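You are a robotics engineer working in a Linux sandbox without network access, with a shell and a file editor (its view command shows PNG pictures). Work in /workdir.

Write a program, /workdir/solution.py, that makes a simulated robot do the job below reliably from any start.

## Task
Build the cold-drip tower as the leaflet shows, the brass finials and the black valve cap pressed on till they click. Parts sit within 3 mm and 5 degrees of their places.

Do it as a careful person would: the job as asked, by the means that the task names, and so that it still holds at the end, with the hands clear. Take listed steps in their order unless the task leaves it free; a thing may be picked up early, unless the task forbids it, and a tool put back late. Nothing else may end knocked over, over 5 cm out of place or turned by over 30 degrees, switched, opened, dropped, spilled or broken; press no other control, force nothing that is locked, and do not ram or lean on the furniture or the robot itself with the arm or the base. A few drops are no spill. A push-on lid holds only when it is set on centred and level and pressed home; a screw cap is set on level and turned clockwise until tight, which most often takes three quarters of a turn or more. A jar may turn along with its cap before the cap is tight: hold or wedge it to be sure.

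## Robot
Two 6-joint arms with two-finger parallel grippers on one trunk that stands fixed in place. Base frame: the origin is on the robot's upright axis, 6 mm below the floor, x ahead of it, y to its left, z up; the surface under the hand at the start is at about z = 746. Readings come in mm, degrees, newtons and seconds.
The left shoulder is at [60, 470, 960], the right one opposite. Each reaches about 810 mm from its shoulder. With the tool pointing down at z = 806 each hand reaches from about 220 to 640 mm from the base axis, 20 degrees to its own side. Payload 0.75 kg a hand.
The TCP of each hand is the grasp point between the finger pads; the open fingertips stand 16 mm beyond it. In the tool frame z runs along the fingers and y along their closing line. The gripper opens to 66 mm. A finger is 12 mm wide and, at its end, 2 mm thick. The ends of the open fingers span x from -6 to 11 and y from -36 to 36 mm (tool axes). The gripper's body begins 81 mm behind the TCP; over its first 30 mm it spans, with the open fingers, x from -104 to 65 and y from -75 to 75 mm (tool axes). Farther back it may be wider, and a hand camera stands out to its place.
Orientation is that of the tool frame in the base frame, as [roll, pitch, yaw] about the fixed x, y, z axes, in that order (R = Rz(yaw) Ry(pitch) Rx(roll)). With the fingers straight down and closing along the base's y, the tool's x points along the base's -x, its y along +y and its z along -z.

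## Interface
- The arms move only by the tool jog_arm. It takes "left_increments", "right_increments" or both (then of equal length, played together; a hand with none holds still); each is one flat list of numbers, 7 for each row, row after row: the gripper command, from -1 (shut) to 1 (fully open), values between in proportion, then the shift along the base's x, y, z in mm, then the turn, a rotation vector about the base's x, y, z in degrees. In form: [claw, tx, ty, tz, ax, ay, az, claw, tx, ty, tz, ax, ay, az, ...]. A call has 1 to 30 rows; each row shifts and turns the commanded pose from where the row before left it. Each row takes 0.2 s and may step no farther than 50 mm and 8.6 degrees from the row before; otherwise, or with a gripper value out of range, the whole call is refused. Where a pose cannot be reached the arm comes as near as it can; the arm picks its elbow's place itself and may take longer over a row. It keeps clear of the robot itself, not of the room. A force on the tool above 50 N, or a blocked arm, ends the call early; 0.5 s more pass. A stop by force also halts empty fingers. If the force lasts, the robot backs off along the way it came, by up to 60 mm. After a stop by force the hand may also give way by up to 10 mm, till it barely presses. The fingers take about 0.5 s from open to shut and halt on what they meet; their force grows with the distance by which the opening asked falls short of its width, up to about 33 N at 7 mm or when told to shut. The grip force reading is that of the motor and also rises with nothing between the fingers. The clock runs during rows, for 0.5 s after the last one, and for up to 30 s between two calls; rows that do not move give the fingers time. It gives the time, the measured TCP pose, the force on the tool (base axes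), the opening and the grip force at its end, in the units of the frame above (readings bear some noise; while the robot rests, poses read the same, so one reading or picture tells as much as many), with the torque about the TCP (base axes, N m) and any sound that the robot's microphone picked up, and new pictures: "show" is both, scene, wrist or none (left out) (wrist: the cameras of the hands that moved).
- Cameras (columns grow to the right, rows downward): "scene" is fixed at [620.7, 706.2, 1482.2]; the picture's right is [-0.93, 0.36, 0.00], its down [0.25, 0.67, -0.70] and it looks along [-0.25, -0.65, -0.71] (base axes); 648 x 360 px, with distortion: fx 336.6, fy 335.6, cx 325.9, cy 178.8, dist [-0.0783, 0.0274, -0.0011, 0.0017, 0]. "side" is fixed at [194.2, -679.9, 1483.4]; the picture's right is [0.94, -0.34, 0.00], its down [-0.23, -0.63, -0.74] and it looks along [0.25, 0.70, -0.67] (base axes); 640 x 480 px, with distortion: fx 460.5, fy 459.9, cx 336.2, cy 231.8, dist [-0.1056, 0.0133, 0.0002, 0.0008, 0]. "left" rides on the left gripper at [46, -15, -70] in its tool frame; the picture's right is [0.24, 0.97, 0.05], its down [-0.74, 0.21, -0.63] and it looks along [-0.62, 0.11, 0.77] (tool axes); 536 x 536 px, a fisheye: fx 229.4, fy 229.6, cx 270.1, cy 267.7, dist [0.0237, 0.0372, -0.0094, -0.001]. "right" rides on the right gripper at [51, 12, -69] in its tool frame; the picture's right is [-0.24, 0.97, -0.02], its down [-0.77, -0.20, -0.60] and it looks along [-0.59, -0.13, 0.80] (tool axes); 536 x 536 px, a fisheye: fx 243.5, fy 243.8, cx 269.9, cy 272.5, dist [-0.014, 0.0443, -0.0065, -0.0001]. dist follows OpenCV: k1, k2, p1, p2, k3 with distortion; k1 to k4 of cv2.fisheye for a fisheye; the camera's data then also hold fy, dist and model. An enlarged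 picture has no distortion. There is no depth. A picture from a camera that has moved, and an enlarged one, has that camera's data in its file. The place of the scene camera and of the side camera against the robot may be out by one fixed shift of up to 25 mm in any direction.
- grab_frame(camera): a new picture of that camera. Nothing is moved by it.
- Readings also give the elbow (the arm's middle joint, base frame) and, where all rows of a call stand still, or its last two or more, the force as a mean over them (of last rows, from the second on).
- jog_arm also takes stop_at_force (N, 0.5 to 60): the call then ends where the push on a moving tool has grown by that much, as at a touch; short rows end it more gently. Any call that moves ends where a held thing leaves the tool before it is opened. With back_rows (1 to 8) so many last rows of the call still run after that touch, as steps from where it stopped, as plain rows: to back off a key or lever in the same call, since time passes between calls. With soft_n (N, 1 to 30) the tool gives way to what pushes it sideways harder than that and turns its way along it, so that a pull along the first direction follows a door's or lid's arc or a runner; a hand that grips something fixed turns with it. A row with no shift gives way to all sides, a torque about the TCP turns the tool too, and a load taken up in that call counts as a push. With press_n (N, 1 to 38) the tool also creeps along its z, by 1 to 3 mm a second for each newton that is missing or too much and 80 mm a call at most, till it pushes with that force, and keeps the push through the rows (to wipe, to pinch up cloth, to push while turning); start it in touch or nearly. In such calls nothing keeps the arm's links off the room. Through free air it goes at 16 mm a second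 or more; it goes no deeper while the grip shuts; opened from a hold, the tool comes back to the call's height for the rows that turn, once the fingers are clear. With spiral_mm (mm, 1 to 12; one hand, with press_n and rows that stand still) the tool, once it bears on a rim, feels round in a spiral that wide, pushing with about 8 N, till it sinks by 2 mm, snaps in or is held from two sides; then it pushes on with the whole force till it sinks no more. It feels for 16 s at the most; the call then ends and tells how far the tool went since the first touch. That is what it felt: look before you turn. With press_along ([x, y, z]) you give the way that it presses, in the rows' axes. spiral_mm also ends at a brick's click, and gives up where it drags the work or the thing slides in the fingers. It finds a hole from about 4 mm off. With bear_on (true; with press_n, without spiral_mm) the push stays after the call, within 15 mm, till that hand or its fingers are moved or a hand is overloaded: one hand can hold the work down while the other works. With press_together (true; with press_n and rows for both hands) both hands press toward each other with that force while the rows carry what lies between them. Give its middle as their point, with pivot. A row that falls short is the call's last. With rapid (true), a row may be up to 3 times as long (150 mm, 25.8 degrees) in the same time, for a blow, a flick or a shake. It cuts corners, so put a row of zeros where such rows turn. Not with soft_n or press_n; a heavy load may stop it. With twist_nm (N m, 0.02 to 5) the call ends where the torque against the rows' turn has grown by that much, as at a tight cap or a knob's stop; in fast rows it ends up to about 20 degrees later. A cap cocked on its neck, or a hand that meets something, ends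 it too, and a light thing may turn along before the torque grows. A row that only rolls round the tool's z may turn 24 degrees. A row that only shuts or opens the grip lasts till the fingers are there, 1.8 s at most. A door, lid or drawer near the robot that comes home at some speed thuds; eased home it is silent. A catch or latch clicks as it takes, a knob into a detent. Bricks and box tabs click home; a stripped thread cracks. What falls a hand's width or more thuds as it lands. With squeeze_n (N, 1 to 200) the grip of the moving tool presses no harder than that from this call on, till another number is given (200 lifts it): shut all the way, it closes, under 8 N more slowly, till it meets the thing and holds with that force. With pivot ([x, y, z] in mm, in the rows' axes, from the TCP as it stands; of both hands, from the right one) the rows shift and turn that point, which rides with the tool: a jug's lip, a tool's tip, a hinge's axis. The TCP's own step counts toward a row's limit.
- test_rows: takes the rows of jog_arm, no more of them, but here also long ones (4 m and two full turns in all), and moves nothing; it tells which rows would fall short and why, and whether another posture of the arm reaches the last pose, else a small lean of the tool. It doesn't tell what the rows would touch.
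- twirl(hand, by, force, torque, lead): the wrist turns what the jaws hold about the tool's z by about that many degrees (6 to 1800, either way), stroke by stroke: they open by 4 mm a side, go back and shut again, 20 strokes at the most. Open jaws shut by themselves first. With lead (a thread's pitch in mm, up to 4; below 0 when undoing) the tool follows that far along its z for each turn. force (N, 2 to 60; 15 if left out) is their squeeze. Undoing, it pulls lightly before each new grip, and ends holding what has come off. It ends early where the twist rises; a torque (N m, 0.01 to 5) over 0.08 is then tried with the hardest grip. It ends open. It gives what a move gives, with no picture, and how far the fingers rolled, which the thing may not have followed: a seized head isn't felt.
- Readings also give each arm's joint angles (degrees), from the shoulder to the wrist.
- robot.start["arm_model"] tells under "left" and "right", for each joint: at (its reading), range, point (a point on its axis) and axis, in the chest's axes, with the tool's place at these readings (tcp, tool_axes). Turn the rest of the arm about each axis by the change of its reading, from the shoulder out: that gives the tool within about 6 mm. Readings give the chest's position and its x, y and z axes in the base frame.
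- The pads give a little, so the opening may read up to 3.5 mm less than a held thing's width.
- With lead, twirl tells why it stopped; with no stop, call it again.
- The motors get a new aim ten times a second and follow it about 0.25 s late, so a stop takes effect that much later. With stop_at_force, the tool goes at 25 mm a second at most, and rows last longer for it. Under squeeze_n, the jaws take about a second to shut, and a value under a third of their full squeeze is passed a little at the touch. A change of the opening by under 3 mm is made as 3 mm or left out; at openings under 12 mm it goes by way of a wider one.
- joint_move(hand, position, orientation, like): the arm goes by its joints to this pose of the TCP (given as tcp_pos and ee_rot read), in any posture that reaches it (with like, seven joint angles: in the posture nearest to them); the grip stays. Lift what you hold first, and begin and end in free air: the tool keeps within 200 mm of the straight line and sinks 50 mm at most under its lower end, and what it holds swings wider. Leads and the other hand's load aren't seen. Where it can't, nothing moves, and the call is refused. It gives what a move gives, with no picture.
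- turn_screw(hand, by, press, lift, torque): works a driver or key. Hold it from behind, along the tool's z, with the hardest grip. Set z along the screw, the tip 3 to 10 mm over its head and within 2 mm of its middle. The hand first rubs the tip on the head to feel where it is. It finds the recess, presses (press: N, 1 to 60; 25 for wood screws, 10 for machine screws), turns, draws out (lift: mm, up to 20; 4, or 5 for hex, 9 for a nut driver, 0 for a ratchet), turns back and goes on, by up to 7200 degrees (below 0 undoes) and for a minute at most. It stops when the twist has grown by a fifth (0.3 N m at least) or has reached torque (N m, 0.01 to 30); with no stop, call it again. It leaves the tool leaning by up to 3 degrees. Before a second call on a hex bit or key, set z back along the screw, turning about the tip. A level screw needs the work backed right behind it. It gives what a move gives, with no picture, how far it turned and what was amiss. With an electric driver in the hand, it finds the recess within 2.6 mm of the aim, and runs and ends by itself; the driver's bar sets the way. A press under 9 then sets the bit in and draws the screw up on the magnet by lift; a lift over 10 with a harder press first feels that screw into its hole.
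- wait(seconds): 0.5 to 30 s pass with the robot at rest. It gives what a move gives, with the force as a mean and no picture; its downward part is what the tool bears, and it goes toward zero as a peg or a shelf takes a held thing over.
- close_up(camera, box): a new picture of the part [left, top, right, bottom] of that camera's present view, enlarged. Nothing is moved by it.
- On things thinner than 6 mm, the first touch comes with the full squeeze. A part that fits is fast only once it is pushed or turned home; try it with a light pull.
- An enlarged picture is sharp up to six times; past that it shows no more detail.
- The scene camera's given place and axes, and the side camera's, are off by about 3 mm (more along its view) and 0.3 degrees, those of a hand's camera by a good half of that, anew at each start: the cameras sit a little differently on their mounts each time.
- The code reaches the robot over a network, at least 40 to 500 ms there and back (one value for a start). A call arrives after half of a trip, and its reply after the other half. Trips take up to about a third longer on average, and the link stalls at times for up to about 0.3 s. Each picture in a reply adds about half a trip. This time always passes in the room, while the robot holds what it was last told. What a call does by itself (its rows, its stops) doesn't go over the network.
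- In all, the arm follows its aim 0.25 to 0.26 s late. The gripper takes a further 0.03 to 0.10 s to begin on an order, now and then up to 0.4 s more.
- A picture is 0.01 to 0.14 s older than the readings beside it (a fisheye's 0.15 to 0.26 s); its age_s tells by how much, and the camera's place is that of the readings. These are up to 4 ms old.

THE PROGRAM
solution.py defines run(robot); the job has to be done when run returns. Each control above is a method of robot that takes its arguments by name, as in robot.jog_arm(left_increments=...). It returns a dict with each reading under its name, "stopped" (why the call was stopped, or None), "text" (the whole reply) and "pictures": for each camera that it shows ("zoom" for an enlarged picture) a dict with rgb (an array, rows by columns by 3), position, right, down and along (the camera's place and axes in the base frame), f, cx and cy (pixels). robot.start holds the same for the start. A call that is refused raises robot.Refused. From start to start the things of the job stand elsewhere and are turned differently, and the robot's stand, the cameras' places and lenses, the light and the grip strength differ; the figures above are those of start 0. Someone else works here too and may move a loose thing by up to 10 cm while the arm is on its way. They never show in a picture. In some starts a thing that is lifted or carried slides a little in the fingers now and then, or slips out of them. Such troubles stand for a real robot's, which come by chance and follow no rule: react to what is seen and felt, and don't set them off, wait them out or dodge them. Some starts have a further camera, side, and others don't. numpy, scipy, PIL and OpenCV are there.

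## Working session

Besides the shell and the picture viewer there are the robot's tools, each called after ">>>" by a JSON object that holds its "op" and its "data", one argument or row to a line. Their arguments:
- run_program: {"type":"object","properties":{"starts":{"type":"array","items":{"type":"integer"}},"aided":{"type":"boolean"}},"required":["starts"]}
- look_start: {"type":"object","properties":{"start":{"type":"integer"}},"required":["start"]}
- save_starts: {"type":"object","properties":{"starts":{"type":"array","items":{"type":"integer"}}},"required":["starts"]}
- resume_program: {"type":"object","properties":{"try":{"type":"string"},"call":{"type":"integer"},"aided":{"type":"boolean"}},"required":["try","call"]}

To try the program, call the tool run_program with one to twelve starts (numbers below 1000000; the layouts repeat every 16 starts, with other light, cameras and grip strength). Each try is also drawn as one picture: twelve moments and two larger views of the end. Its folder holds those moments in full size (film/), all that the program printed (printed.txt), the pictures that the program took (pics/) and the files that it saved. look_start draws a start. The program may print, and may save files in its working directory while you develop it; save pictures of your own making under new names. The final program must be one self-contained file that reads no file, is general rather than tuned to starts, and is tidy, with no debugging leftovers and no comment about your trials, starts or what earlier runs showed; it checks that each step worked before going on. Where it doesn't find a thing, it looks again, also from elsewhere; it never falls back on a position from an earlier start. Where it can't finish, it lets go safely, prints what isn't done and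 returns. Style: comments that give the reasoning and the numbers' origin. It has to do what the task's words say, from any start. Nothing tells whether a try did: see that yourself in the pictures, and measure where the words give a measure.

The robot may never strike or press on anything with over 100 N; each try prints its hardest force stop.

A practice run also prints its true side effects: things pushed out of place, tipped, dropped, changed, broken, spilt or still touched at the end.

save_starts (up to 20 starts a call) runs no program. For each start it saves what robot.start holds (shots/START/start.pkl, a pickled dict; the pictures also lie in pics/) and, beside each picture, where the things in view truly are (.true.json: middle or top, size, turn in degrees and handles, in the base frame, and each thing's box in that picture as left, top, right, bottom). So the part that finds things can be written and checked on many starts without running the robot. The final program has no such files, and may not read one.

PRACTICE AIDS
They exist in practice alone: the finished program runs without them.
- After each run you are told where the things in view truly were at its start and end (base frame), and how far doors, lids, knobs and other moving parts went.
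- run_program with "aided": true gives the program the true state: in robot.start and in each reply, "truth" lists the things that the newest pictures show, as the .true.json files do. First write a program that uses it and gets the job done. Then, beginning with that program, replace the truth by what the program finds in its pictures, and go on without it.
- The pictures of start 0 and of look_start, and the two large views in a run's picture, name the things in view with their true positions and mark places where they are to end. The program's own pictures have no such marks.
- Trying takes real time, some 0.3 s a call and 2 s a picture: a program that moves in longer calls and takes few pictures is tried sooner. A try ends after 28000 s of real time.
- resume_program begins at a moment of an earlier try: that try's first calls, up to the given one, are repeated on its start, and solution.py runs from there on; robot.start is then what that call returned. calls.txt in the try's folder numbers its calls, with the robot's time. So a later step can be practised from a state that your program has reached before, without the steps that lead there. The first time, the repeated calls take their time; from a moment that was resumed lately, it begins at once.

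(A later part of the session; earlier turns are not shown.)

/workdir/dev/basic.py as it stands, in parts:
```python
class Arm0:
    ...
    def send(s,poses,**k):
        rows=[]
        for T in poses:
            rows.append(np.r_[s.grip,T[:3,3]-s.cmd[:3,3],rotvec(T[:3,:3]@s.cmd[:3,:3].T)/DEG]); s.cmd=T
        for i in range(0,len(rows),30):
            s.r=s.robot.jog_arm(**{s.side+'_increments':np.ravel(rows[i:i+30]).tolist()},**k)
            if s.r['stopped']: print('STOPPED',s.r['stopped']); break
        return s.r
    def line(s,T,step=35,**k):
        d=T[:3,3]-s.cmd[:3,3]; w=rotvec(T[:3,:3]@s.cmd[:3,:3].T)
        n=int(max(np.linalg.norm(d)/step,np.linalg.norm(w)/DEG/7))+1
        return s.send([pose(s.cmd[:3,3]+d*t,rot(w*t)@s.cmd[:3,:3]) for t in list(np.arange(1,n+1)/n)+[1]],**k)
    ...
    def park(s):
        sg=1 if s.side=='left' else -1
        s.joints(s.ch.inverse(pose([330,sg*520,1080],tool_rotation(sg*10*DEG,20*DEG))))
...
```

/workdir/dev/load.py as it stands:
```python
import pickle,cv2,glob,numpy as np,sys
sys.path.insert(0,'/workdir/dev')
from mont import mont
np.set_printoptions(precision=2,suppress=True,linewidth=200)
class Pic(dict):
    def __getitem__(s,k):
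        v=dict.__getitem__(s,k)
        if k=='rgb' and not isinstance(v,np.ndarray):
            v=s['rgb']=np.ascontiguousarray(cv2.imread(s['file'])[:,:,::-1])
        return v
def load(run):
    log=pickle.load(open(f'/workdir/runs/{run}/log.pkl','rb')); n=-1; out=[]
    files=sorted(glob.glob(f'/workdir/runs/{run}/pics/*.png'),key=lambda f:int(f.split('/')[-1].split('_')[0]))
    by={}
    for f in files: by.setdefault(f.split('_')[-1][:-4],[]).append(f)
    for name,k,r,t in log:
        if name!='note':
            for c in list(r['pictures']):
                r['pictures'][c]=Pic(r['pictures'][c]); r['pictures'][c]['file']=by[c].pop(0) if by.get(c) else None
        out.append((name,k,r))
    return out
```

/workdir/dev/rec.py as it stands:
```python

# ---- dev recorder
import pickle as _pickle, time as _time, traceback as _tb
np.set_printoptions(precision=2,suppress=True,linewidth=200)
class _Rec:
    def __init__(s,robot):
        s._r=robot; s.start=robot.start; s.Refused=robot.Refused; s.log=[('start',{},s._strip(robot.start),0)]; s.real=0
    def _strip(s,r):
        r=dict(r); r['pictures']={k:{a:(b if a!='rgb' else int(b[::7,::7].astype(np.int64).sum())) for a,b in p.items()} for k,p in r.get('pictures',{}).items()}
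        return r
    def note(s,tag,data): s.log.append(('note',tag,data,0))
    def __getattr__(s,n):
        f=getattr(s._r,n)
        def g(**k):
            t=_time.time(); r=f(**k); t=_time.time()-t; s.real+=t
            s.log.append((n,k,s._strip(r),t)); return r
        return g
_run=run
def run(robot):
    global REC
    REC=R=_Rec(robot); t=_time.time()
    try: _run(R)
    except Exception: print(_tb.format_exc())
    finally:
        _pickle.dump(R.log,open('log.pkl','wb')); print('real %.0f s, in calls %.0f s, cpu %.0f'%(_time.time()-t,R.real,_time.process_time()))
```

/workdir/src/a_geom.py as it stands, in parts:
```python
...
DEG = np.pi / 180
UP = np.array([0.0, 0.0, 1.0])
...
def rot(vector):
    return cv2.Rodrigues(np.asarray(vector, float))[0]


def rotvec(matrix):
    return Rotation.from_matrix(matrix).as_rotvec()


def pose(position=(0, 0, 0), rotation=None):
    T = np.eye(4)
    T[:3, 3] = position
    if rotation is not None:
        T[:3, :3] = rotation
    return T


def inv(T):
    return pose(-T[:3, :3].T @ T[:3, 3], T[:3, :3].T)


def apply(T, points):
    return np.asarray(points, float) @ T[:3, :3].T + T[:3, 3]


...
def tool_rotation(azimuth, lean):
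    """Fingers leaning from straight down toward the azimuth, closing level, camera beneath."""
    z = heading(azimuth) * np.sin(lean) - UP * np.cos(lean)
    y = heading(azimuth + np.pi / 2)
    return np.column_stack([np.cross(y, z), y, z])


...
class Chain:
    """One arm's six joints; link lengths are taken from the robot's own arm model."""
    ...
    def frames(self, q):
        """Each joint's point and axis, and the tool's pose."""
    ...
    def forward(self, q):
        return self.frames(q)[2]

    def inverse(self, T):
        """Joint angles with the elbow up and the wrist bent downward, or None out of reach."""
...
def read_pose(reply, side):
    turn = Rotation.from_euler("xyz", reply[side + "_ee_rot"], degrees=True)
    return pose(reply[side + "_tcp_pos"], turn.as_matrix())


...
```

>>> {"op": "run_program", "data": {
  "starts": [4],
  "aided": true
}}

```text
start 4: the program ran to its end; ended at 211 s after 125 calls; force stops 0; side effects: none; picture: runs/007_start4/film.png
truly, at the start (base frame, mm): drip tower base middle [591.0, -47.0, 755.0], turned -106.0 degrees; dark post middle [681.0, 353.0, 817.0], turned 53.0 degrees; pale post middle [600.0, 359.0, 819.0], turned -22.0 degrees; dark post middle [678.0, 296.0, 817.0], turned -66.0 degrees; pale post middle [592.0, 310.0, 819.0], turned -46.0 degrees; dark post middle [675.0, 239.0, 817.0], turned 58.0 degrees; pale post middle [606.0, 255.0, 819.0], turned 66.0 degrees; tower shelf middle [457.0, 292.0, 776.0], turned -154.0 degrees; tower shelf middle [399.0, -352.0, 776.0], turned 22.0 degrees; drip carafe middle [589.0, -205.0, 799.0], turned 143.0 degrees; grounds cylinder middle [469.0, -210.0, 795.0], turned 94.0 degrees; drip sieve middle [671.0,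 132.0, 788.0], turned -81.0 degrees; shower dish middle [373.0, -173.0, 768.0], turned -165.0 degrees; water tank middle [591.0, -313.0, 803.0], turned 45.0 degrees; valve stem middle [600.0, 197.0, 805.0], turned -133.0 degrees; tank lid middle [598.0, -413.0, 767.0], turned 115.0 degrees
truly, at the end (base frame, mm): drip tower base middle [591.0, -47.0, 755.0], turned -106.0 degrees; dark post middle [681.0, 353.0, 817.0], turned 53.0 degrees; pale post middle [600.0, 359.0, 819.0], turned -22.0 degrees; dark post middle [678.0, 296.0, 817.0], turned -66.0 degrees; pale post middle [592.0, 310.0, 819.0], turned -46.0 degrees; dark post middle [675.0, 239.0, 817.0], turned 58.0 degrees; pale post middle [606.0, 255.0, 819.0], turned 66.0 degrees; tower shelf middle [457.0, 292.0, 776.0], turned -154.0 degrees; tower shelf middle [399.0, -352.0, 776.0], turned 22.0 degrees; drip carafe middle [589.0, -205.0, 799.0], turned 143.0 degrees; grounds cylinder middle [469.0, -210.0, 795.0], turned 94.0 degrees; drip sieve middle [671.0, 132.0, 788.0], turned -81.0 degrees; shower dish middle [373.0, -173.0, 768.0], turned -165.0 degrees; water tank middle [591.0, -313.0, 803.0], turned 45.0 degrees; valve stem middle [600.0, 197.0, 805.0], turned -133.0 degrees; tank lid middle [598.0, -413.0, 767.0], turned 115.0 degrees
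]
 [-0.14 -0.35  0.9   0.13 -0.19  1.32 -0.14 -0.78]
 [ 0.1   0.    0.8   0.3  -0.7   0.8   0.   -0.1 ]]
reapproach 0 0.7 1
[[ 0.78 -0.21  0.99  0.35 -0.42  0.35 -0.71  0.35]
 [ 0.21 -0.33  0.15  0.37  0.69  0.07 -0.   -0.07]
 [ 0.1  -1.1  -0.2  -0.5   0.6   0.    0.    0.  ]]
reapproach 2 1.5 1
[[-0.07  0.42  0.85  0.5  -0.14  0.    0.07 -0.28]
 [-0.21 -1.22 -0.68 -0.58  0.91 -0.4  -0.61 -1.08]
 [-0.3  -2.3  -1.1  -1.9   2.8  -0.9  -0.9  -1.7 ]]
reapproach 2 1.5 4
[[-0.14  0.64 -1.06  0.28  0.71 -0.99  0.42 -0.14]
 [ 0.55 -0.61 -0.62  0.67 -1.37 -0.26  1.08 -1.08]
 [ 0.9  -1.1  -0.9   1.5  -1.9  -0.9   2.   -2.1 ]]
reapproach 4 2 2
[[-0.21  0.71 -0.5   0.49  0.07 -0.14 -0.35  0.64]
 [ 0.6  -1.96  1.62 -0.35 -0.21 -0.14 -0.63 -0.34]
 [ 1.8  -0.9   0.4  -0.2  -0.1  -0.1  -0.1  -0.5 ]]
pulse 0 0.2 [-0.28 -0.14  0.   -0.28 -0.07 -0.28]
pulse 0 0.3 [ 0.78  0.07  0.   -0.56 -0.78 -0.07]
pulse 0 0.4 [ 1.98  0.    0.   -2.4   0.14  0.  ]
pulse 0 0.5 [ 1.98  0.35  0.07 -2.76  0.14 -0.28]
pulse 0 0.7 [ 3.53 -0.92 -0.07 -3.1  -0.35  0.07]
pulse 2 0.2 [-0.9   0.28  0.07 -0.77  0.35  0.28]
pulse 2 0.3 [-0.14 -0.07  0.    0.77 -1.82 -0.14]
pulse 2 0.5 [-0.54  1.4  -0.24  2.27 -0.2  -0.41]
pulse 2 0.7 [-2.26 -0.33  1.01  1.59  0.41  0.07]
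shoulder -1 [-0.28 -0.14 -0.1 ]
shoulder -2 [-0.63 -1.71  5.1 ]
shoulder -3 [-0.78 -1.01 16.7 ]
shoulder -2 [-0.78 -0.46 15.7 ]
shoulder -1 [-0.14 -0.68 13.4 ]
shoulder 0 [-0.42 -0.21  3.9 ]
shoulder 1 [-0.49 -0.75 -6.4 ]
shoulder 2 [ -0.21  -2.67 -17.6 ]
shoulder 3 [ -0.56  -2.28 -25.3 ]
shoulder 0 [ -0.92  -2.51 -12.2 ]
shoulder -3 [-0.49 -2.73 14.3 ]
Traceback (most recent call last):
  File "solution.py", line 239, in run
    try: _run(R)
         ~~~~^^^
  File "solution.py", line 215, in run
    print('shoulder',d,pos(a.send([a.ch.forward(q+E[1]*d)]*2))-p0)
                           ~~~~~~^^^^^^^^^^^^^^^^^^^^^^^^^^^^
  File "solution.py", line 173, in send
    s.r=s.robot.jog_arm(**{s.side+'_increments':np.ravel(rows[i:i+30]).tolist()},**k)
        ~~~~~~~~~~~~~~~^^^^^^^^^^^^^^^^^^^^^^^^^^^^^^^^^^^^^^^^^^^^^^^^^^^^^^^^^^^^^^
  File "solution.py", line 232, in g
    t=_time.time(); r=f(**k); t=_time.time()-t; s.real+=t
                      ~^^^^^
Refused: row 1 steps farther than a row can; nothing moved

real 129 s, in calls 129 s, cpu 1
```

```bash
cd /workdir; head -24 $(ls -d runs/* | tail -1)/printed.txt
```

```text
reapproach 0 1.2 1
[[-0.21  0.92 -0.35  0.    0.43 -0.28  0.99  0.57]
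 [ 0.77 -0.21  0.07  0.    0.   -0.    1.41 -1.11]
 [ 0.2   0.1   0.    0.    0.    0.    0.3  -0.8 ]]
reapproach 0 1.2 4
[[-0.    0.92  0.35 -0.28  1.06 -0.78  1.13 -0.78]
 [-0.14 -0.35  0.9   0.13 -0.19  1.32 -0.14 -0.78]
 [ 0.1   0.    0.8   0.3  -0.7   0.8   0.   -0.1 ]]
reapproach 0 0.7 1
[[ 0.78 -0.21  0.99  0.35 -0.42  0.35 -0.71  0.35]
 [ 0.21 -0.33  0.15  0.37  0.69  0.07 -0.   -0.07]
 [ 0.1  -1.1  -0.2  -0.5   0.6   0.    0.    0.  ]]
reapproach 2 1.5 1
[[-0.07  0.42  0.85  0.5  -0.14  0.    0.07 -0.28]
 [-0.21 -1.22 -0.68 -0.58  0.91 -0.4  -0.61 -1.08]
 [-0.3  -2.3  -1.1  -1.9   2.8  -0.9  -0.9  -1.7 ]]
reapproach 2 1.5 4
[[-0.14  0.64 -1.06  0.28  0.71 -0.99  0.42 -0.14]
 [ 0.55 -0.61 -0.62  0.67 -1.37 -0.26  1.08 -1.08]
 [ 0.9  -1.1  -0.9   1.5  -1.9  -0.9   2.   -2.1 ]]
reapproach 4 2 2
[[-0.21  0.71 -0.5   0.49  0.07 -0.14 -0.35  0.64]
 [ 0.6  -1.96  1.62 -0.35 -0.21 -0.14 -0.63 -0.34]
 [ 1.8  -0.9   0.4  -0.2  -0.1  -0.1  -0.1  -0.5 ]]
```

```bash
cd /workdir; cat > dev/t9.py <<'E'
exec(open('dev/fit0.py').read())
for run,side,sl in (('005_start0','left',slice(0,46,4)),('005_start0','right',slice(0,5)),('006_start0','left',slice(0,4)),('007_start4','left',slice(0,130,12))):
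    log=load(run); ch=Chain(log[0][2],side); cmd=read_pose(log[0][2],side); R=[]
    for n,k,r in log:
        if n=='jog_arm' and side+'_increments' in k:
            rows=np.reshape(k[side+'_increments'],(-1,7))
            for row in rows: cmd=pose(cmd[:3,3]+row[1:4],rot(row[4:]*DEG)@cmd[:3,:3])
            T=read_pose(r,side); q=ch.inverse(T); c=ch.inverse(cmd)
            R.append((len(rows),c/DEG,(q-c)/DEG,T[:3,3]-cmd[:3,3],rotvec(T[:3,:3]@cmd[:3,:3].T)/DEG,[a for a in r if not a.startswith(('left_','right_','chest','time','text','pict','truth','stopped','left j','right j'))]))
    print(run,side,log[0][2][side+'_ee_rot'])
    for x in R[sl]: print(x[0],x[1].round(),*x[2:])
E
python3 dev/t9.py
```

```text
005_start0 left [179.2, -0.6, 179.8]
30 [  0. -22. 110.  -0.  76.  -8.] [ 0.21  0.51 -0.73 -0.82  0.64  0.33] [ 1.24 -1.65  1.31] [-0.73  0.41 -0.15] []
10 [-12.  10.  92.  -1. 101.  -3.] [ 0.72 -0.67  0.28 -0.73  0.1   0.49] [-1.49  1.93  2.99] [-0.95 -0.12  0.42] []
6 [-26.   8.  75.   3.  87. -16.] [ 0.07  1.3  -0.1  -0.81  0.36  0.24] [ 0.61 -2.84 -9.6 ] [-0.02  1.75 -0.24] []
9 [ -8. -30. 127.   6.  73. -28.] [ 0.43 -0.07 -0.73 -0.79  0.36  0.53] [ 1.33 -0.99  4.1 ] [-0.72 -0.3   0.03] []
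5 [-37.  -3.  95.   9.  56. -17.] [ 0.26 -0.48  0.61 -1.24 -0.29  1.39] [-2.74  0.05 -0.48] [-0.42  0.32 -0.9 ] []
13 [-18. -16. 127.   0.  71.   9.] [ 0.43  0.1  -0.7  -1.13  1.28  0.94] [-1.19 -1.57  3.11] [-0.84  0.98 -0.09] []
12 [ -2. -15. 119. -20.  47.  37.] [ 0.76  0.72 -0.68 -1.8   1.48  1.63] [ 0.25 -0.68 -0.66] [-1.05  1.03 -0.69] []
13 [-43.  19.  74.   4.  95.  28.] [ 0.36  0.11 -0.45 -1.28  0.99  0.29] [-2.51 -0.13  1.51] [-0.51  1.39  0.2 ] []
7 [-43.  40.  51.   7.  99.  34.] [ 0.34  0.59 -1.74 -1.1   1.58  0.14] [-0.31 -0.94  3.43] [-0.53  1.07  0.4 ] []
15 [-51.  33.  62.   4.  70. -16.] [ 0.2   0.26 -0.11 -0.87  0.79  0.37] [-2.07  1.35 -2.79] [ 0.28  1.21 -0.02] []
10 [-52.   5. 110.  11.  47. -29.] [-0.03  0.61 -0.2  -0.52  0.32  0.66] [-1.26 -0.65 -3.9 ] [ 0.5   0.69 -0.38] []
15 [-51. -37. 125.  27.  66. -50.] [ 0.12  0.05  0.08 -0.2  -0.23  0.85] [ 0.14 -0.46 -0.74] [ 0.33  0.05 -0.67] []
005_start0 right [-179.1, -0.4, -179.8]
30 [ 13. -14.  99.   0.  82.  20.] [-0.56  0.85 -1.19  1.    1.1  -0.74] [1.7  0.62 1.41] [0.64 0.92 0.27] []
16 [-11. -29. 116.   0.  73.  -1.] [-0.9   0.39 -1.06  1.28  1.1  -1.  ] [ 0.4 -0.1  3.7] [1.   0.23 0.14] []
19 [ 36.  -3. 114.  -1.  71. -20.] [-0.71 -0.79  0.31  1.03  1.24 -0.74] [-4.58 -3.81  3.08] [ 0.37  1.2  -0.35] []
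10 [ 44.   5.  94.   0.  81. -23.] [-0.66 -0.37  0.05  0.78  1.06 -0.34] [-1.88 -4.12  2.23] [ 0.04  1.07 -0.42] []
9 [ 42.  17.  81.   2.  80. -40.] [-0.19  0.02 -0.2   0.61  1.64 -0.12] [-4.   -2.74  0.8 ] [-0.51  1.49 -0.08] []
006_start0 left [179.2, -0.6, 179.8]
30 [  0. -22. 110.  -0.  76.  -8.] [ 0.21  0.51 -0.73 -0.82  0.64  0.33] [ 1.24 -1.65  1.31] [-0.73  0.41 -0.15] []
7 [ 11. -29. 116.  -0.  73.   1.] [ 0.65  0.23 -0.57 -1.23  0.67  1.14] [ 0.2 -1.   1.8] [-0.89  0.15 -0.51] []
30 [-40.  20.  91.  -1.  35.   1.] [ 0.39 -0.29  0.66 -1.79  0.53  1.85] [-3.44  3.04 -2.61] [ 0.06  1.08 -0.51] []
3 [-43.  24.  89.  -1.  32.   1.] [ 0.28 -0.36  0.88 -1.8   0.01  1.76] [-3.4  2.4 -2.4] [-0.13  0.82 -0.46] []
007_start4 left [-179.0, -1.2, -179.9]
30 [-38.  20.  87.   1.  46.   2.] [-0.32 -0.38  1.39  1.1  -0.25 -1.05] [-4.64  3.26 -5.17] [0.91 0.24 0.28] []
9 [-45.  22.  86.   1.  42.  -2.] [-0.43 -0.13  0.77  1.32  0.1  -1.33] [-3.4  2.  -4. ] [0.92 0.08 0.32] []
6 [-45.  22.  86.   1.  42.  -2.] [-0.38  0.22  0.27  1.37  0.15 -1.25] [-1.52  0.88 -4.1 ] [ 0.92 -0.05  0.28] []
6 [-45.  22.  87.   1.  42.  -2.] [-0.21  0.19 -0.02  1.33 -0.09 -1.36] [ 1.05  0.54 -1.45] [ 0.46 -0.39  0.54] []
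7 [-45.  22.  86.   1.  42.  -2.] [-0.24  0.21 -0.09  1.23 -0.17 -0.95] [ 1.07 -0.27 -1.06] [ 0.44 -0.54  0.2 ] []
2 [-45.  22.  86.   1.  42.  -2.] [-0.29  0.22  0.17  1.41 -0.15 -1.48] [ 0.1  0.6 -2.9] [ 0.58 -0.28  0.55] []
2 [-45.  22.  86.   1.  42.  -2.] [-0.39  0.21  0.18  1.25  0.05 -1.02] [-1.3  0.1 -3.2] [ 0.78 -0.2   0.1 ] []
2 [-45.  22.  86.   1.  42.  -2.] [-0.58  0.25  0.13  1.63 -0.12 -1.55] [-1.4 -1.1 -2.9] [ 0.7  -0.4   0.25] []
2 [-45.  22.  86.   1.  42.  -2.] [-0.41  0.27  0.27  1.36 -0.3  -1.38] [-0.8 -0.3 -3.8] [ 0.58 -0.28  0.35] []
2 [-45.  22.  86.   1.  42.  -2.] [-0.36  0.25  0.01  1.53 -0.02 -1.54] [ 0.1  0.1 -2.4] [ 0.64 -0.34  0.5 ] []
2 [-45.  22.  86.   1.  42.  -2.] [-0.33  1.11  0.49  1.26 -0.06 -1.07] [ -1.9   1.5 -13.7] [1.55 0.59 0.19] []
```

```bash
cd /workdir
cat > dev/x_fine.py <<'E'
def run(robot):
    A={k:Arm0(robot,k) for k in('left','right')}
    A['right'].park(); a=A['left']; E=np.eye(6)*DEG
    def sync(T):
        a.r=robot.joint_move(hand='left',position=T[:3,3].tolist(),orientation=Rotation.from_matrix(T[:3,:3]).as_euler('xyz',degrees=True).tolist()); a.cmd=T
    def q_(): return a.ch.inverse(read_pose(a.r,'left'))
    def err(): return (q_()-a.ch.inverse(a.cmd))/DEG
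    base=np.array([t for t in robot.start['truth'] if 'base' in t['name']][0]['centre']); az=np.arctan2(base[1]-470,base[0]-60)
    T0=pose([*base[:2],950],tool_rotation(az,45*DEG)); sync(T0); print('sync',err(),a.r['stopped'])
    T0[2,3]=860; a.line(T0); q=a.ch.inverse(T0); tip=apply(inv(T0),T0[:3,3]-UP*60); Rz=rot([0,0,-az])
    def pos(): return Rz@(apply(read_pose(a.r,'left'),tip)-apply(T0,tip))
    def ramp(c,n): 
        c0=a.ch.inverse(a.cmd); a.send([a.ch.forward(c0+(c-c0)*t/n) for t in range(1,n+1)]+[a.ch.forward(c)])
    for mode in ('cart','shoulder','elbow'):
        for n in (2,10):
            f={'cart':lambda k:a.ch.inverse(pose(-UP*4*k)@T0),'shoulder':lambda k:q+E[1]*.36*k,'elbow':lambda k:q+E[2]*.4*k}[mode]
            ramp(f(-12),6); ramp(f(-4),8); out=[pos()]; er=[err()]
            for k in range(-3,7): ramp(f(k),n); out.append(pos()); er.append(err())
            d=np.diff(out,axis=0); print(mode,n,'mean',d.mean(0),'sd',d.std(0),'err',np.mean(er,0),np.std(er,0))
    ramp(q,6)
    for i in range(4): a.send([a.cmd]*2); print('rest',pos())
    for i in range(4): a.send([pose([0,0,.01])@a.cmd]*2); print('tiny',pos())
    # press on the base
    a.grip=-1; a.line(pose([*base[:2],830],tool_rotation(az,35*DEG)))
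    def rep(tag):
        r=a.r=robot.wait(seconds=1); P,Ax,F=a.ch.frames(q_()); f=r['left_mean force']
        print(tag,'cmd',a.cmd[:3,3],'pos',r['left_tcp_pos'],'F',Rz@f,'err',err(),'tau',np.array([x@(np.cross(F[:3,3]-o,f)/1000+r['left_torque']) for o,x in zip(P,Ax)]))
    for i in range(11):
        a.line(pose(-UP*10)@a.cmd,step=3); rep('down')
        if a.r['left_mean force'][2]>25: break
    a.line(pose([*base[:2],820],tool_rotation(az,35*DEG))); rep('up')
    r=a.line(pose(-UP*80)@a.cmd,step=3,stop_at_force=5); print([l for l in r['text'].split('\n') if not l.startswith(('left_','right_','chest'))]); rep('stop')
    a.line(pose(UP*50)@a.cmd); rep('up')
E
cat src/a_geom.py dev/basic.py dev/x_fine.py dev/rec.py > solution.py
```

```text
(no output)
```

>>> {"op": "run_program", "data": {
  "starts": [5,14],
  "aided": true
}}

```text
start 5: the program ran to its end; ended at 226 s after 114 calls; force stops 0; side effects: none; picture: runs/008_start5/film.png
truly, at the start (base frame, mm): drip tower base middle [467.0, -9.0, 762.0], turned -71.0 degrees; dark post middle [533.0, 367.0, 823.0], turned -117.0 degrees; pale post middle [467.0, 338.0, 825.0], turned -44.0 degrees; dark post middle [544.0, 313.0, 823.0], turned 16.0 degrees; pale post middle [477.0, 286.0, 825.0], turned -99.0 degrees; dark post middle [556.0, 258.0, 823.0], turned 9.0 degrees; pale post middle [479.0, 250.0, 825.0], turned 142.0 degrees; tower shelf middle [378.0, 278.0, 781.0], turned -166.0 degrees; tower shelf middle [383.0, -340.0, 783.0], turned -90.0 degrees; drip carafe middle [564.0, -179.0, 805.0], turned -131.0 degrees; grounds cylinder middle [469.0, -183.0, 801.0], turned -97.0 degrees; drip sieve middle [566.0, 167.0, 795.0], turned 16.0 degrees; shower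 dish middle [358.0, -165.0, 775.0], turned 127.0 degrees; water tank middle [535.0, -293.0, 809.0], turned -7.0 degrees; valve stem middle [496.0, 199.0, 812.0], turned -156.0 degrees; tank lid middle [553.0, -499.0, 758.0], turned -51.0 degrees
truly, at the end (base frame, mm): drip tower base middle [467.0, -9.0, 762.0], turned -71.0 degrees; dark post middle [533.0, 367.0, 823.0], turned -117.0 degrees; pale post middle [467.0, 338.0, 825.0], turned -44.0 degrees; dark post middle [544.0, 313.0, 823.0], turned 16.0 degrees; pale post middle [477.0, 286.0, 825.0], turned -99.0 degrees; dark post middle [556.0, 258.0, 823.0], turned 9.0 degrees; pale post middle [479.0, 250.0, 825.0], turned 142.0 degrees; tower shelf middle [378.0, 278.0, 781.0], turned -166.0 degrees; tower shelf middle [383.0, -340.0, 783.0], turned -90.0 degrees; drip carafe middle [564.0, -179.0, 805.0], turned -131.0 degrees; grounds cylinder middle [469.0, -183.0, 801.0], turned -97.0 degrees; drip sieve middle [566.0, 167.0, 795.0], turned 16.0 degrees; shower dish middle [358.0, -165.0, 775.0], turned 127.0 degrees; water tank middle [535.0, -293.0, 809.0], turned -7.0 degrees; valve stem middle [496.0, 199.0, 812.0], turned -156.0 degrees; tank lid middle [553.0, -499.0, 758.0], turned -51.0 degrees
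0.17 0.65]
rest [-6.19  8.9  62.97]
rest [-6.19  8.9  62.97]
rest [-6.19  8.9  62.97]
rest [-6.19  8.9  63.07]
tiny [-6.19  8.9  63.07]
tiny [-6.19  8.9  63.07]
tiny [-6.19  8.9  63.07]
tiny [-6.19  8.9  63.07]
down cmd [467.  -9. 820.] pos [472.2, -2.7, 898.2] F [-1.46 -0.35  1.23] err [ 0.88 -6.69 -4.17 -0.77 11.87  1.31] tau [-0.18 -0.56  0.01 -0.    0.22  0.  ]
down cmd [467.  -9. 810.] pos [473.3, -3.8, 890.2] F [-2.04  0.05  0.79] err [ 0.9  -6.9  -4.18 -0.81 11.99  1.35] tau [ 0.05 -0.44  0.15  0.02  0.16  0.  ]
down cmd [467.  -9. 800.] pos [473.1, -3.5, 880.9] F [0.54 0.12 1.65] err [ 0.9  -7.31 -3.62 -0.83 11.94  1.39] tau [ 0.12 -0.97 -0.69 -0.07 -0.17 -0.08]
down cmd [467.  -9. 790.] pos [473.2, -3.3, 870.4] F [1.16 0.09 1.77] err [ 0.92 -7.66 -2.85 -0.89 11.41  1.47] tau [ 0.06 -1.1  -0.9  -0.02 -0.28 -0.02]
down cmd [467.  -9. 780.] pos [473.6, -4.0, 860.8] F [0.63 0.06 1.73] err [ 0.91 -7.81 -2.69 -0.9  11.51  1.47] tau [ 0.03 -1.05 -0.75 -0.04 -0.2  -0.03]
down cmd [467.  -9. 770.] pos [473.4, -3.8, 851.4] F [0.83 0.11 1.62] err [ 0.87 -8.27 -1.91 -0.7  11.08  1.28] tau [ 0.08 -1.   -0.75 -0.05 -0.21 -0.05]
down cmd [467.  -9. 760.] pos [473.7, -4.1, 839.8] F [1.53 0.13 1.64] err [ 0.87 -8.26 -1.65 -0.72 11.02  1.31] tau [ 0.1  -1.14 -1.   -0.03 -0.36 -0.04]
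down cmd [467.  -9. 750.] pos [474.1, -4.3, 830.7] F [0.63 0.03 1.69] err [ 0.89 -8.6  -1.14 -0.77 10.75  1.37] tau [-0.01 -1.   -0.69  0.03 -0.15  0.03]
down cmd [467.  -9. 740.] pos [473.5, -3.2, 820.3] F [ 1.02 -0.1   1.58] err [ 0.94 -9.11  0.   -1.01 10.01  1.72] tau [-0.07 -1.04 -0.81  0.02 -0.25  0.02]
down cmd [467.  -9. 730.] pos [473.5, -3.4, 811.2] F [0.95 0.21 1.54] err [ 0.89 -9.45  0.52 -0.75  9.84  1.45] tau [ 0.12 -0.99 -0.76  0.01 -0.21 -0.  ]
down cmd [467.  -9. 720.] pos [473.5, -3.1, 801.3] F [ 1.1  -0.02  1.5 ] err [ 0.93 -9.78  1.18 -0.97  9.5   1.78] tau [-0.01 -1.01 -0.8   0.04 -0.25  0.03]
up cmd [467.  -9. 820.] pos [470.8, -0.8, 876.1] F [-0.39  0.15 -2.42] err [ 0.88 -4.55 -4.47 -0.64 12.22  1.3 ] tau [ 0.12  1.47  0.97 -0.04  0.25 -0.05]
['time: 221.6', "left joints allow a turn about the tool's z of: [170.0, -170.0]"]
stop cmd [467.  -9. 740.] pos [472.9, -2.9, 818.4] F [ 0.32 -0.06  1.36] err [ 0.91 -8.96  0.04 -0.96 10.03  1.66] tau [-0.04 -0.78 -0.48  0.02 -0.08  0.01]
up cmd [467.  -9. 790.] pos [470.0, 0.5, 845.5] F [ 1.04  0.4  -2.64] err [ 0.91 -5.51 -2.66 -0.73 11.47  1.43] tau [ 0.21  1.42  0.58  0.05 -0.01  0.02]
real 154 s, in calls 154 s, cpu 1

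start 14: the program ran to its end; ended at 219 s after 114 calls; force stops 0; side effects: none; picture: runs/008_start14/film.png
truly, at the start (base frame, mm): drip tower base middle [515.0, -5.0, 750.0], turned -122.0 degrees; dark post middle [612.0, 381.0, 811.0], turned 91.0 degrees; pale post middle [566.0, 392.0, 814.0], turned -158.0 degrees; dark post middle [602.0, 326.0, 811.0], turned -121.0 degrees; pale post middle [548.0, 355.0, 814.0], turned -113.0 degrees; dark post middle [592.0, 270.0, 811.0], turned 54.0 degrees; pale post middle [544.0, 260.0, 814.0], turned 32.0 degrees; tower shelf middle [413.0, 350.0, 771.0], turned -101.0 degrees; tower shelf middle [339.0, -312.0, 771.0], turned -95.0 degrees; drip carafe middle [543.0, -197.0, 794.0], turned 3.0 degrees; grounds cylinder middle [427.0, -182.0, 790.0], turned 127.0 degrees; drip sieve middle [576.0, 165.0, 783.0], turned 159.0 degrees; shower dish middle [333.0, -150.0, 763.0], turned -138.0 degrees; water tank middle [531.0, -286.0, 797.0], turned 117.0 degrees; valve stem middle [513.0, 238.0, 800.0], turned 175.0 degrees; tank lid middle [456.0, -465.0, 746.0], turned -115.0 degrees
truly, at the end (base frame, mm): drip tower base middle [515.0, -5.0, 750.0], turned -122.0 degrees; dark post middle [612.0, 381.0, 811.0], turned 91.0 degrees; pale post middle [566.0, 392.0, 814.0], turned -158.0 degrees; dark post middle [602.0, 326.0, 811.0], turned -121.0 degrees; pale post middle [548.0, 355.0, 814.0], turned -113.0 degrees; dark post middle [592.0, 270.0, 811.0], turned 54.0 degrees; pale post middle [544.0, 260.0, 814.0], turned 32.0 degrees; tower shelf middle [413.0, 350.0, 771.0], turned -101.0 degrees; tower shelf middle [339.0, -312.0, 771.0], turned -95.0 degrees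; drip carafe middle [543.0, -197.0, 794.0], turned 3.0 degrees; grounds cylinder middle [427.0, -182.0, 790.0], turned 127.0 degrees; drip sieve middle [576.0, 165.0, 783.0], turned 159.0 degrees; shower dish middle [333.0, -150.0, 763.0], turned -138.0 degrees; water tank middle [531.0, -286.0, 797.0], turned 117.0 degrees; valve stem middle [513.0, 238.0, 800.0], turned 175.0 degrees; tank lid middle [456.0, -465.0, 746.0], turned -115.0 degrees
28]
rest [ 2.08 -0.04 76.32]
rest [ 2.08 -0.04 76.32]
rest [ 2.08 -0.04 76.32]
rest [ 2.08 -0.04 76.32]
tiny [ 2.08 -0.04 76.32]
tiny [ 2.08 -0.04 76.32]
tiny [ 2.08 -0.04 76.32]
tiny [ 2.08 -0.04 76.32]
down cmd [515.  -5. 820.] pos [519.3, -8.4, 901.2] F [ 0.9  -0.14  1.4 ] err [-0.06 -4.34 -8.36  0.61 13.7  -0.18] tau [-0.12 -0.83 -0.62 -0.04 -0.15 -0.  ]
down cmd [515.  -5. 810.] pos [519.4, -8.5, 891.6] F [ 0.59 -0.03  1.66] err [-0.04 -4.75 -7.7   0.53 13.45 -0.03] tau [-0.   -1.04 -0.71 -0.02 -0.19 -0.03]
down cmd [515.  -5. 800.] pos [519.2, -8.2, 880.3] F [-0.96  0.33  1.39] err [-0.04 -5.11 -6.84  0.54 13.05 -0.04] tau [ 0.21 -0.74 -0.22 -0.    0.11 -0.02]
down cmd [515.  -5. 790.] pos [519.6, -8.9, 871.5] F [ 0.56 -0.15  1.69] err [-0.06 -5.5  -6.28  0.57 12.68 -0.09] tau [-0.09 -1.05 -0.7  -0.02 -0.16 -0.01]
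down cmd [515.  -5. 780.] pos [519.1, -8.2, 861.6] F [1.01 0.18 1.42] err [-0.04 -6.05 -5.32  0.58 12.37 -0.1 ] tau [ 0.09 -0.91 -0.7   0.03 -0.2   0.02]
down cmd [515.  -5. 770.] pos [518.9, -8.2, 850.5] F [-0.67  0.37  1.55] err [-0.06 -6.31 -4.65  0.61 12.06 -0.14] tau [ 0.26 -0.85 -0.34  0.01  0.04 -0.03]
down cmd [515.  -5. 760.] pos [518.9, -8.0, 841.4] F [-0.38  0.07  1.5 ] err [-0.05 -6.83 -3.8   0.61 11.63 -0.14] tau [ 0.03 -0.81 -0.35  0.01  0.04  0.02]
down cmd [515.  -5. 750.] pos [518.8, -7.9, 831.8] F [1.04 0.1  1.45] err [-0.05 -7.3  -2.93  0.63 11.13 -0.17] tau [ 0.09 -1.   -0.75 -0.02 -0.24 -0.03]
down cmd [515.  -5. 740.] pos [519.3, -8.3, 822.2] F [0.44 0.27 1.34] err [-0.07 -7.53 -2.56  0.85 10.98 -0.38] tau [ 0.18 -0.8  -0.5  -0.   -0.07 -0.02]
down cmd [515.  -5. 730.] pos [519.3, -8.3, 811.8] F [0.75 0.13 1.53] err [-0.07 -7.83 -1.87  0.88 10.6  -0.41] tau [ 0.13 -1.03 -0.71 -0.02 -0.2  -0.05]
down cmd [515.  -5. 720.] pos [518.8, -8.0, 801.4] F [-0.26  0.26  1.53] err [-0.09 -8.25 -0.93  0.93 10.08 -0.48] tau [ 0.22 -0.88 -0.42 -0.01 -0.04 -0.05]
up cmd [515.  -5. 820.] pos [516.3, -4.7, 874.4] F [ 1.26  0.05 -2.63] err [-0.08 -2.57 -7.27  0.87 13.04 -0.47] tau [ 0.04  1.49  0.6  -0.   -0.07 -0.01]
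['time: 214.6', "left joints allow a turn about the tool's z of: [170.0, -170.0]"]
stop cmd [515.  -5. 740.] pos [519.3, -8.4, 821.6] F [0.65 0.13 1.6 ] err [-0.1  -7.46 -2.58  0.98 10.93 -0.59] tau [ 0.14 -1.05 -0.7   0.   -0.18 -0.04]
up cmd [515.  -5. 790.] pos [515.7, -4.4, 844.2] F [ 1.92 -0.02 -2.62] err [-0.09 -3.66 -5.22  0.86 11.97 -0.43] tau [-0.    1.38  0.39 -0.01 -0.17 -0.01]
real 152 s, in calls 152 s, cpu 1
```

```bash
cd /workdir; for d in $(ls -d runs/* | tail -2); do head -15 $d/printed.txt; done
```

```text
sync [-0.2   0.42  0.8   0.06  0.47 -0.51] None
cart 2 mean [-0.    0.01 -3.21] sd [0.51 0.11 1.42] err [-0.18 -6.48 -5.16  0.21 12.76 -0.39] [0.01 0.73 0.87 0.07 0.36 0.09]
cart 10 mean [-0.04  0.03 -3.24] sd [0.4  0.14 1.12] err [-0.17 -6.53 -5.15  0.28 12.76 -0.39] [0.01 0.71 0.9  0.02 0.36 0.03]
shoulder 2 mean [-0.99  0.04 -4.17] sd [0.43 0.67 1.49] err [-0.1  -6.66 -4.97  0.09 12.3  -0.1 ] [0.03 0.38 0.73 0.37 0.41 0.39]
shoulder 10 mean [-0.84  0.15 -4.11] sd [1.25 0.41 1.51] err [-0.07 -6.18 -5.5   0.46 12.64 -0.19] [0.02 0.24 0.37 0.26 0.24 0.13]
elbow 2 mean [-2.71 -0.03 -3.9 ] sd [0.8  0.17 1.4 ] err [-0.07 -4.68 -5.94  0.67 12.65 -0.04] [0.01 0.1  0.56 0.02 0.24 0.04]
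elbow 10 mean [-1.92 -0.03 -2.86] sd [1.1  0.65 1.31] err [-0.08 -4.62 -6.98  0.98 13.29 -0.52] [0.02 0.03 0.19 0.28 0.18 0.28]
rest [ 2.08 -0.04 76.32]
rest [ 2.08 -0.04 76.32]
rest [ 2.08 -0.04 76.32]
rest [ 2.08 -0.04 76.32]
tiny [ 2.08 -0.04 76.32]
tiny [ 2.08 -0.04 76.32]
tiny [ 2.08 -0.04 76.32]
tiny [ 2.08 -0.04 76.32]
sync [ 0.02  0.33  0.1   0.18  0.27 -0.04] None
cart 2 mean [-0.07  0.02 -3.8 ] sd [0.36 0.22 1.04] err [-0.01 -7.56 -4.58 -0.06 12.81  0.15] [0.03 0.53 0.76 0.14 0.28 0.14]
cart 10 mean [-0.03 -0.02 -3.95] sd [0.33 0.17 0.64] err [ 0.   -7.48 -4.67 -0.02 12.84  0.13] [0.02 0.47 0.78 0.04 0.33 0.03]
shoulder 2 mean [-1.11 -0.   -3.77] sd [1.4  0.26 2.07] err [ 0.   -7.37 -4.85  0.13 12.96  0.06] [0.01 0.4  0.72 0.11 0.35 0.11]
shoulder 10 mean [-0.81  0.32 -4.07] sd [0.33 0.61 1.1 ] err [ 0.02 -6.95 -5.18 -0.13 12.86  0.29] [0.04 0.2  0.35 0.42 0.25 0.31]
elbow 2 mean [-2.8   0.13 -3.4 ] sd [0.58 0.79 1.21] err [ 0.2  -5.33 -5.47  0.48 12.87  0.02] [0.02 0.19 0.53 0.44 0.18 0.42]
elbow 10 mean [-2.96  0.49 -3.94] sd [0.89 0.59 1.27] err [ 0.49 -5.54 -5.35 -0.61 12.88  1.11] [0.23 0.03 0.43 0.53 0.17 0.65]
rest [-6.19  8.9  62.97]
rest [-6.19  8.9  62.97]
rest [-6.19  8.9  62.97]
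rest [-6.19  8.9  63.07]
tiny [-6.19  8.9  63.07]
tiny [-6.19  8.9  63.07]
tiny [-6.19  8.9  63.07]
tiny [-6.19  8.9  63.07]
```

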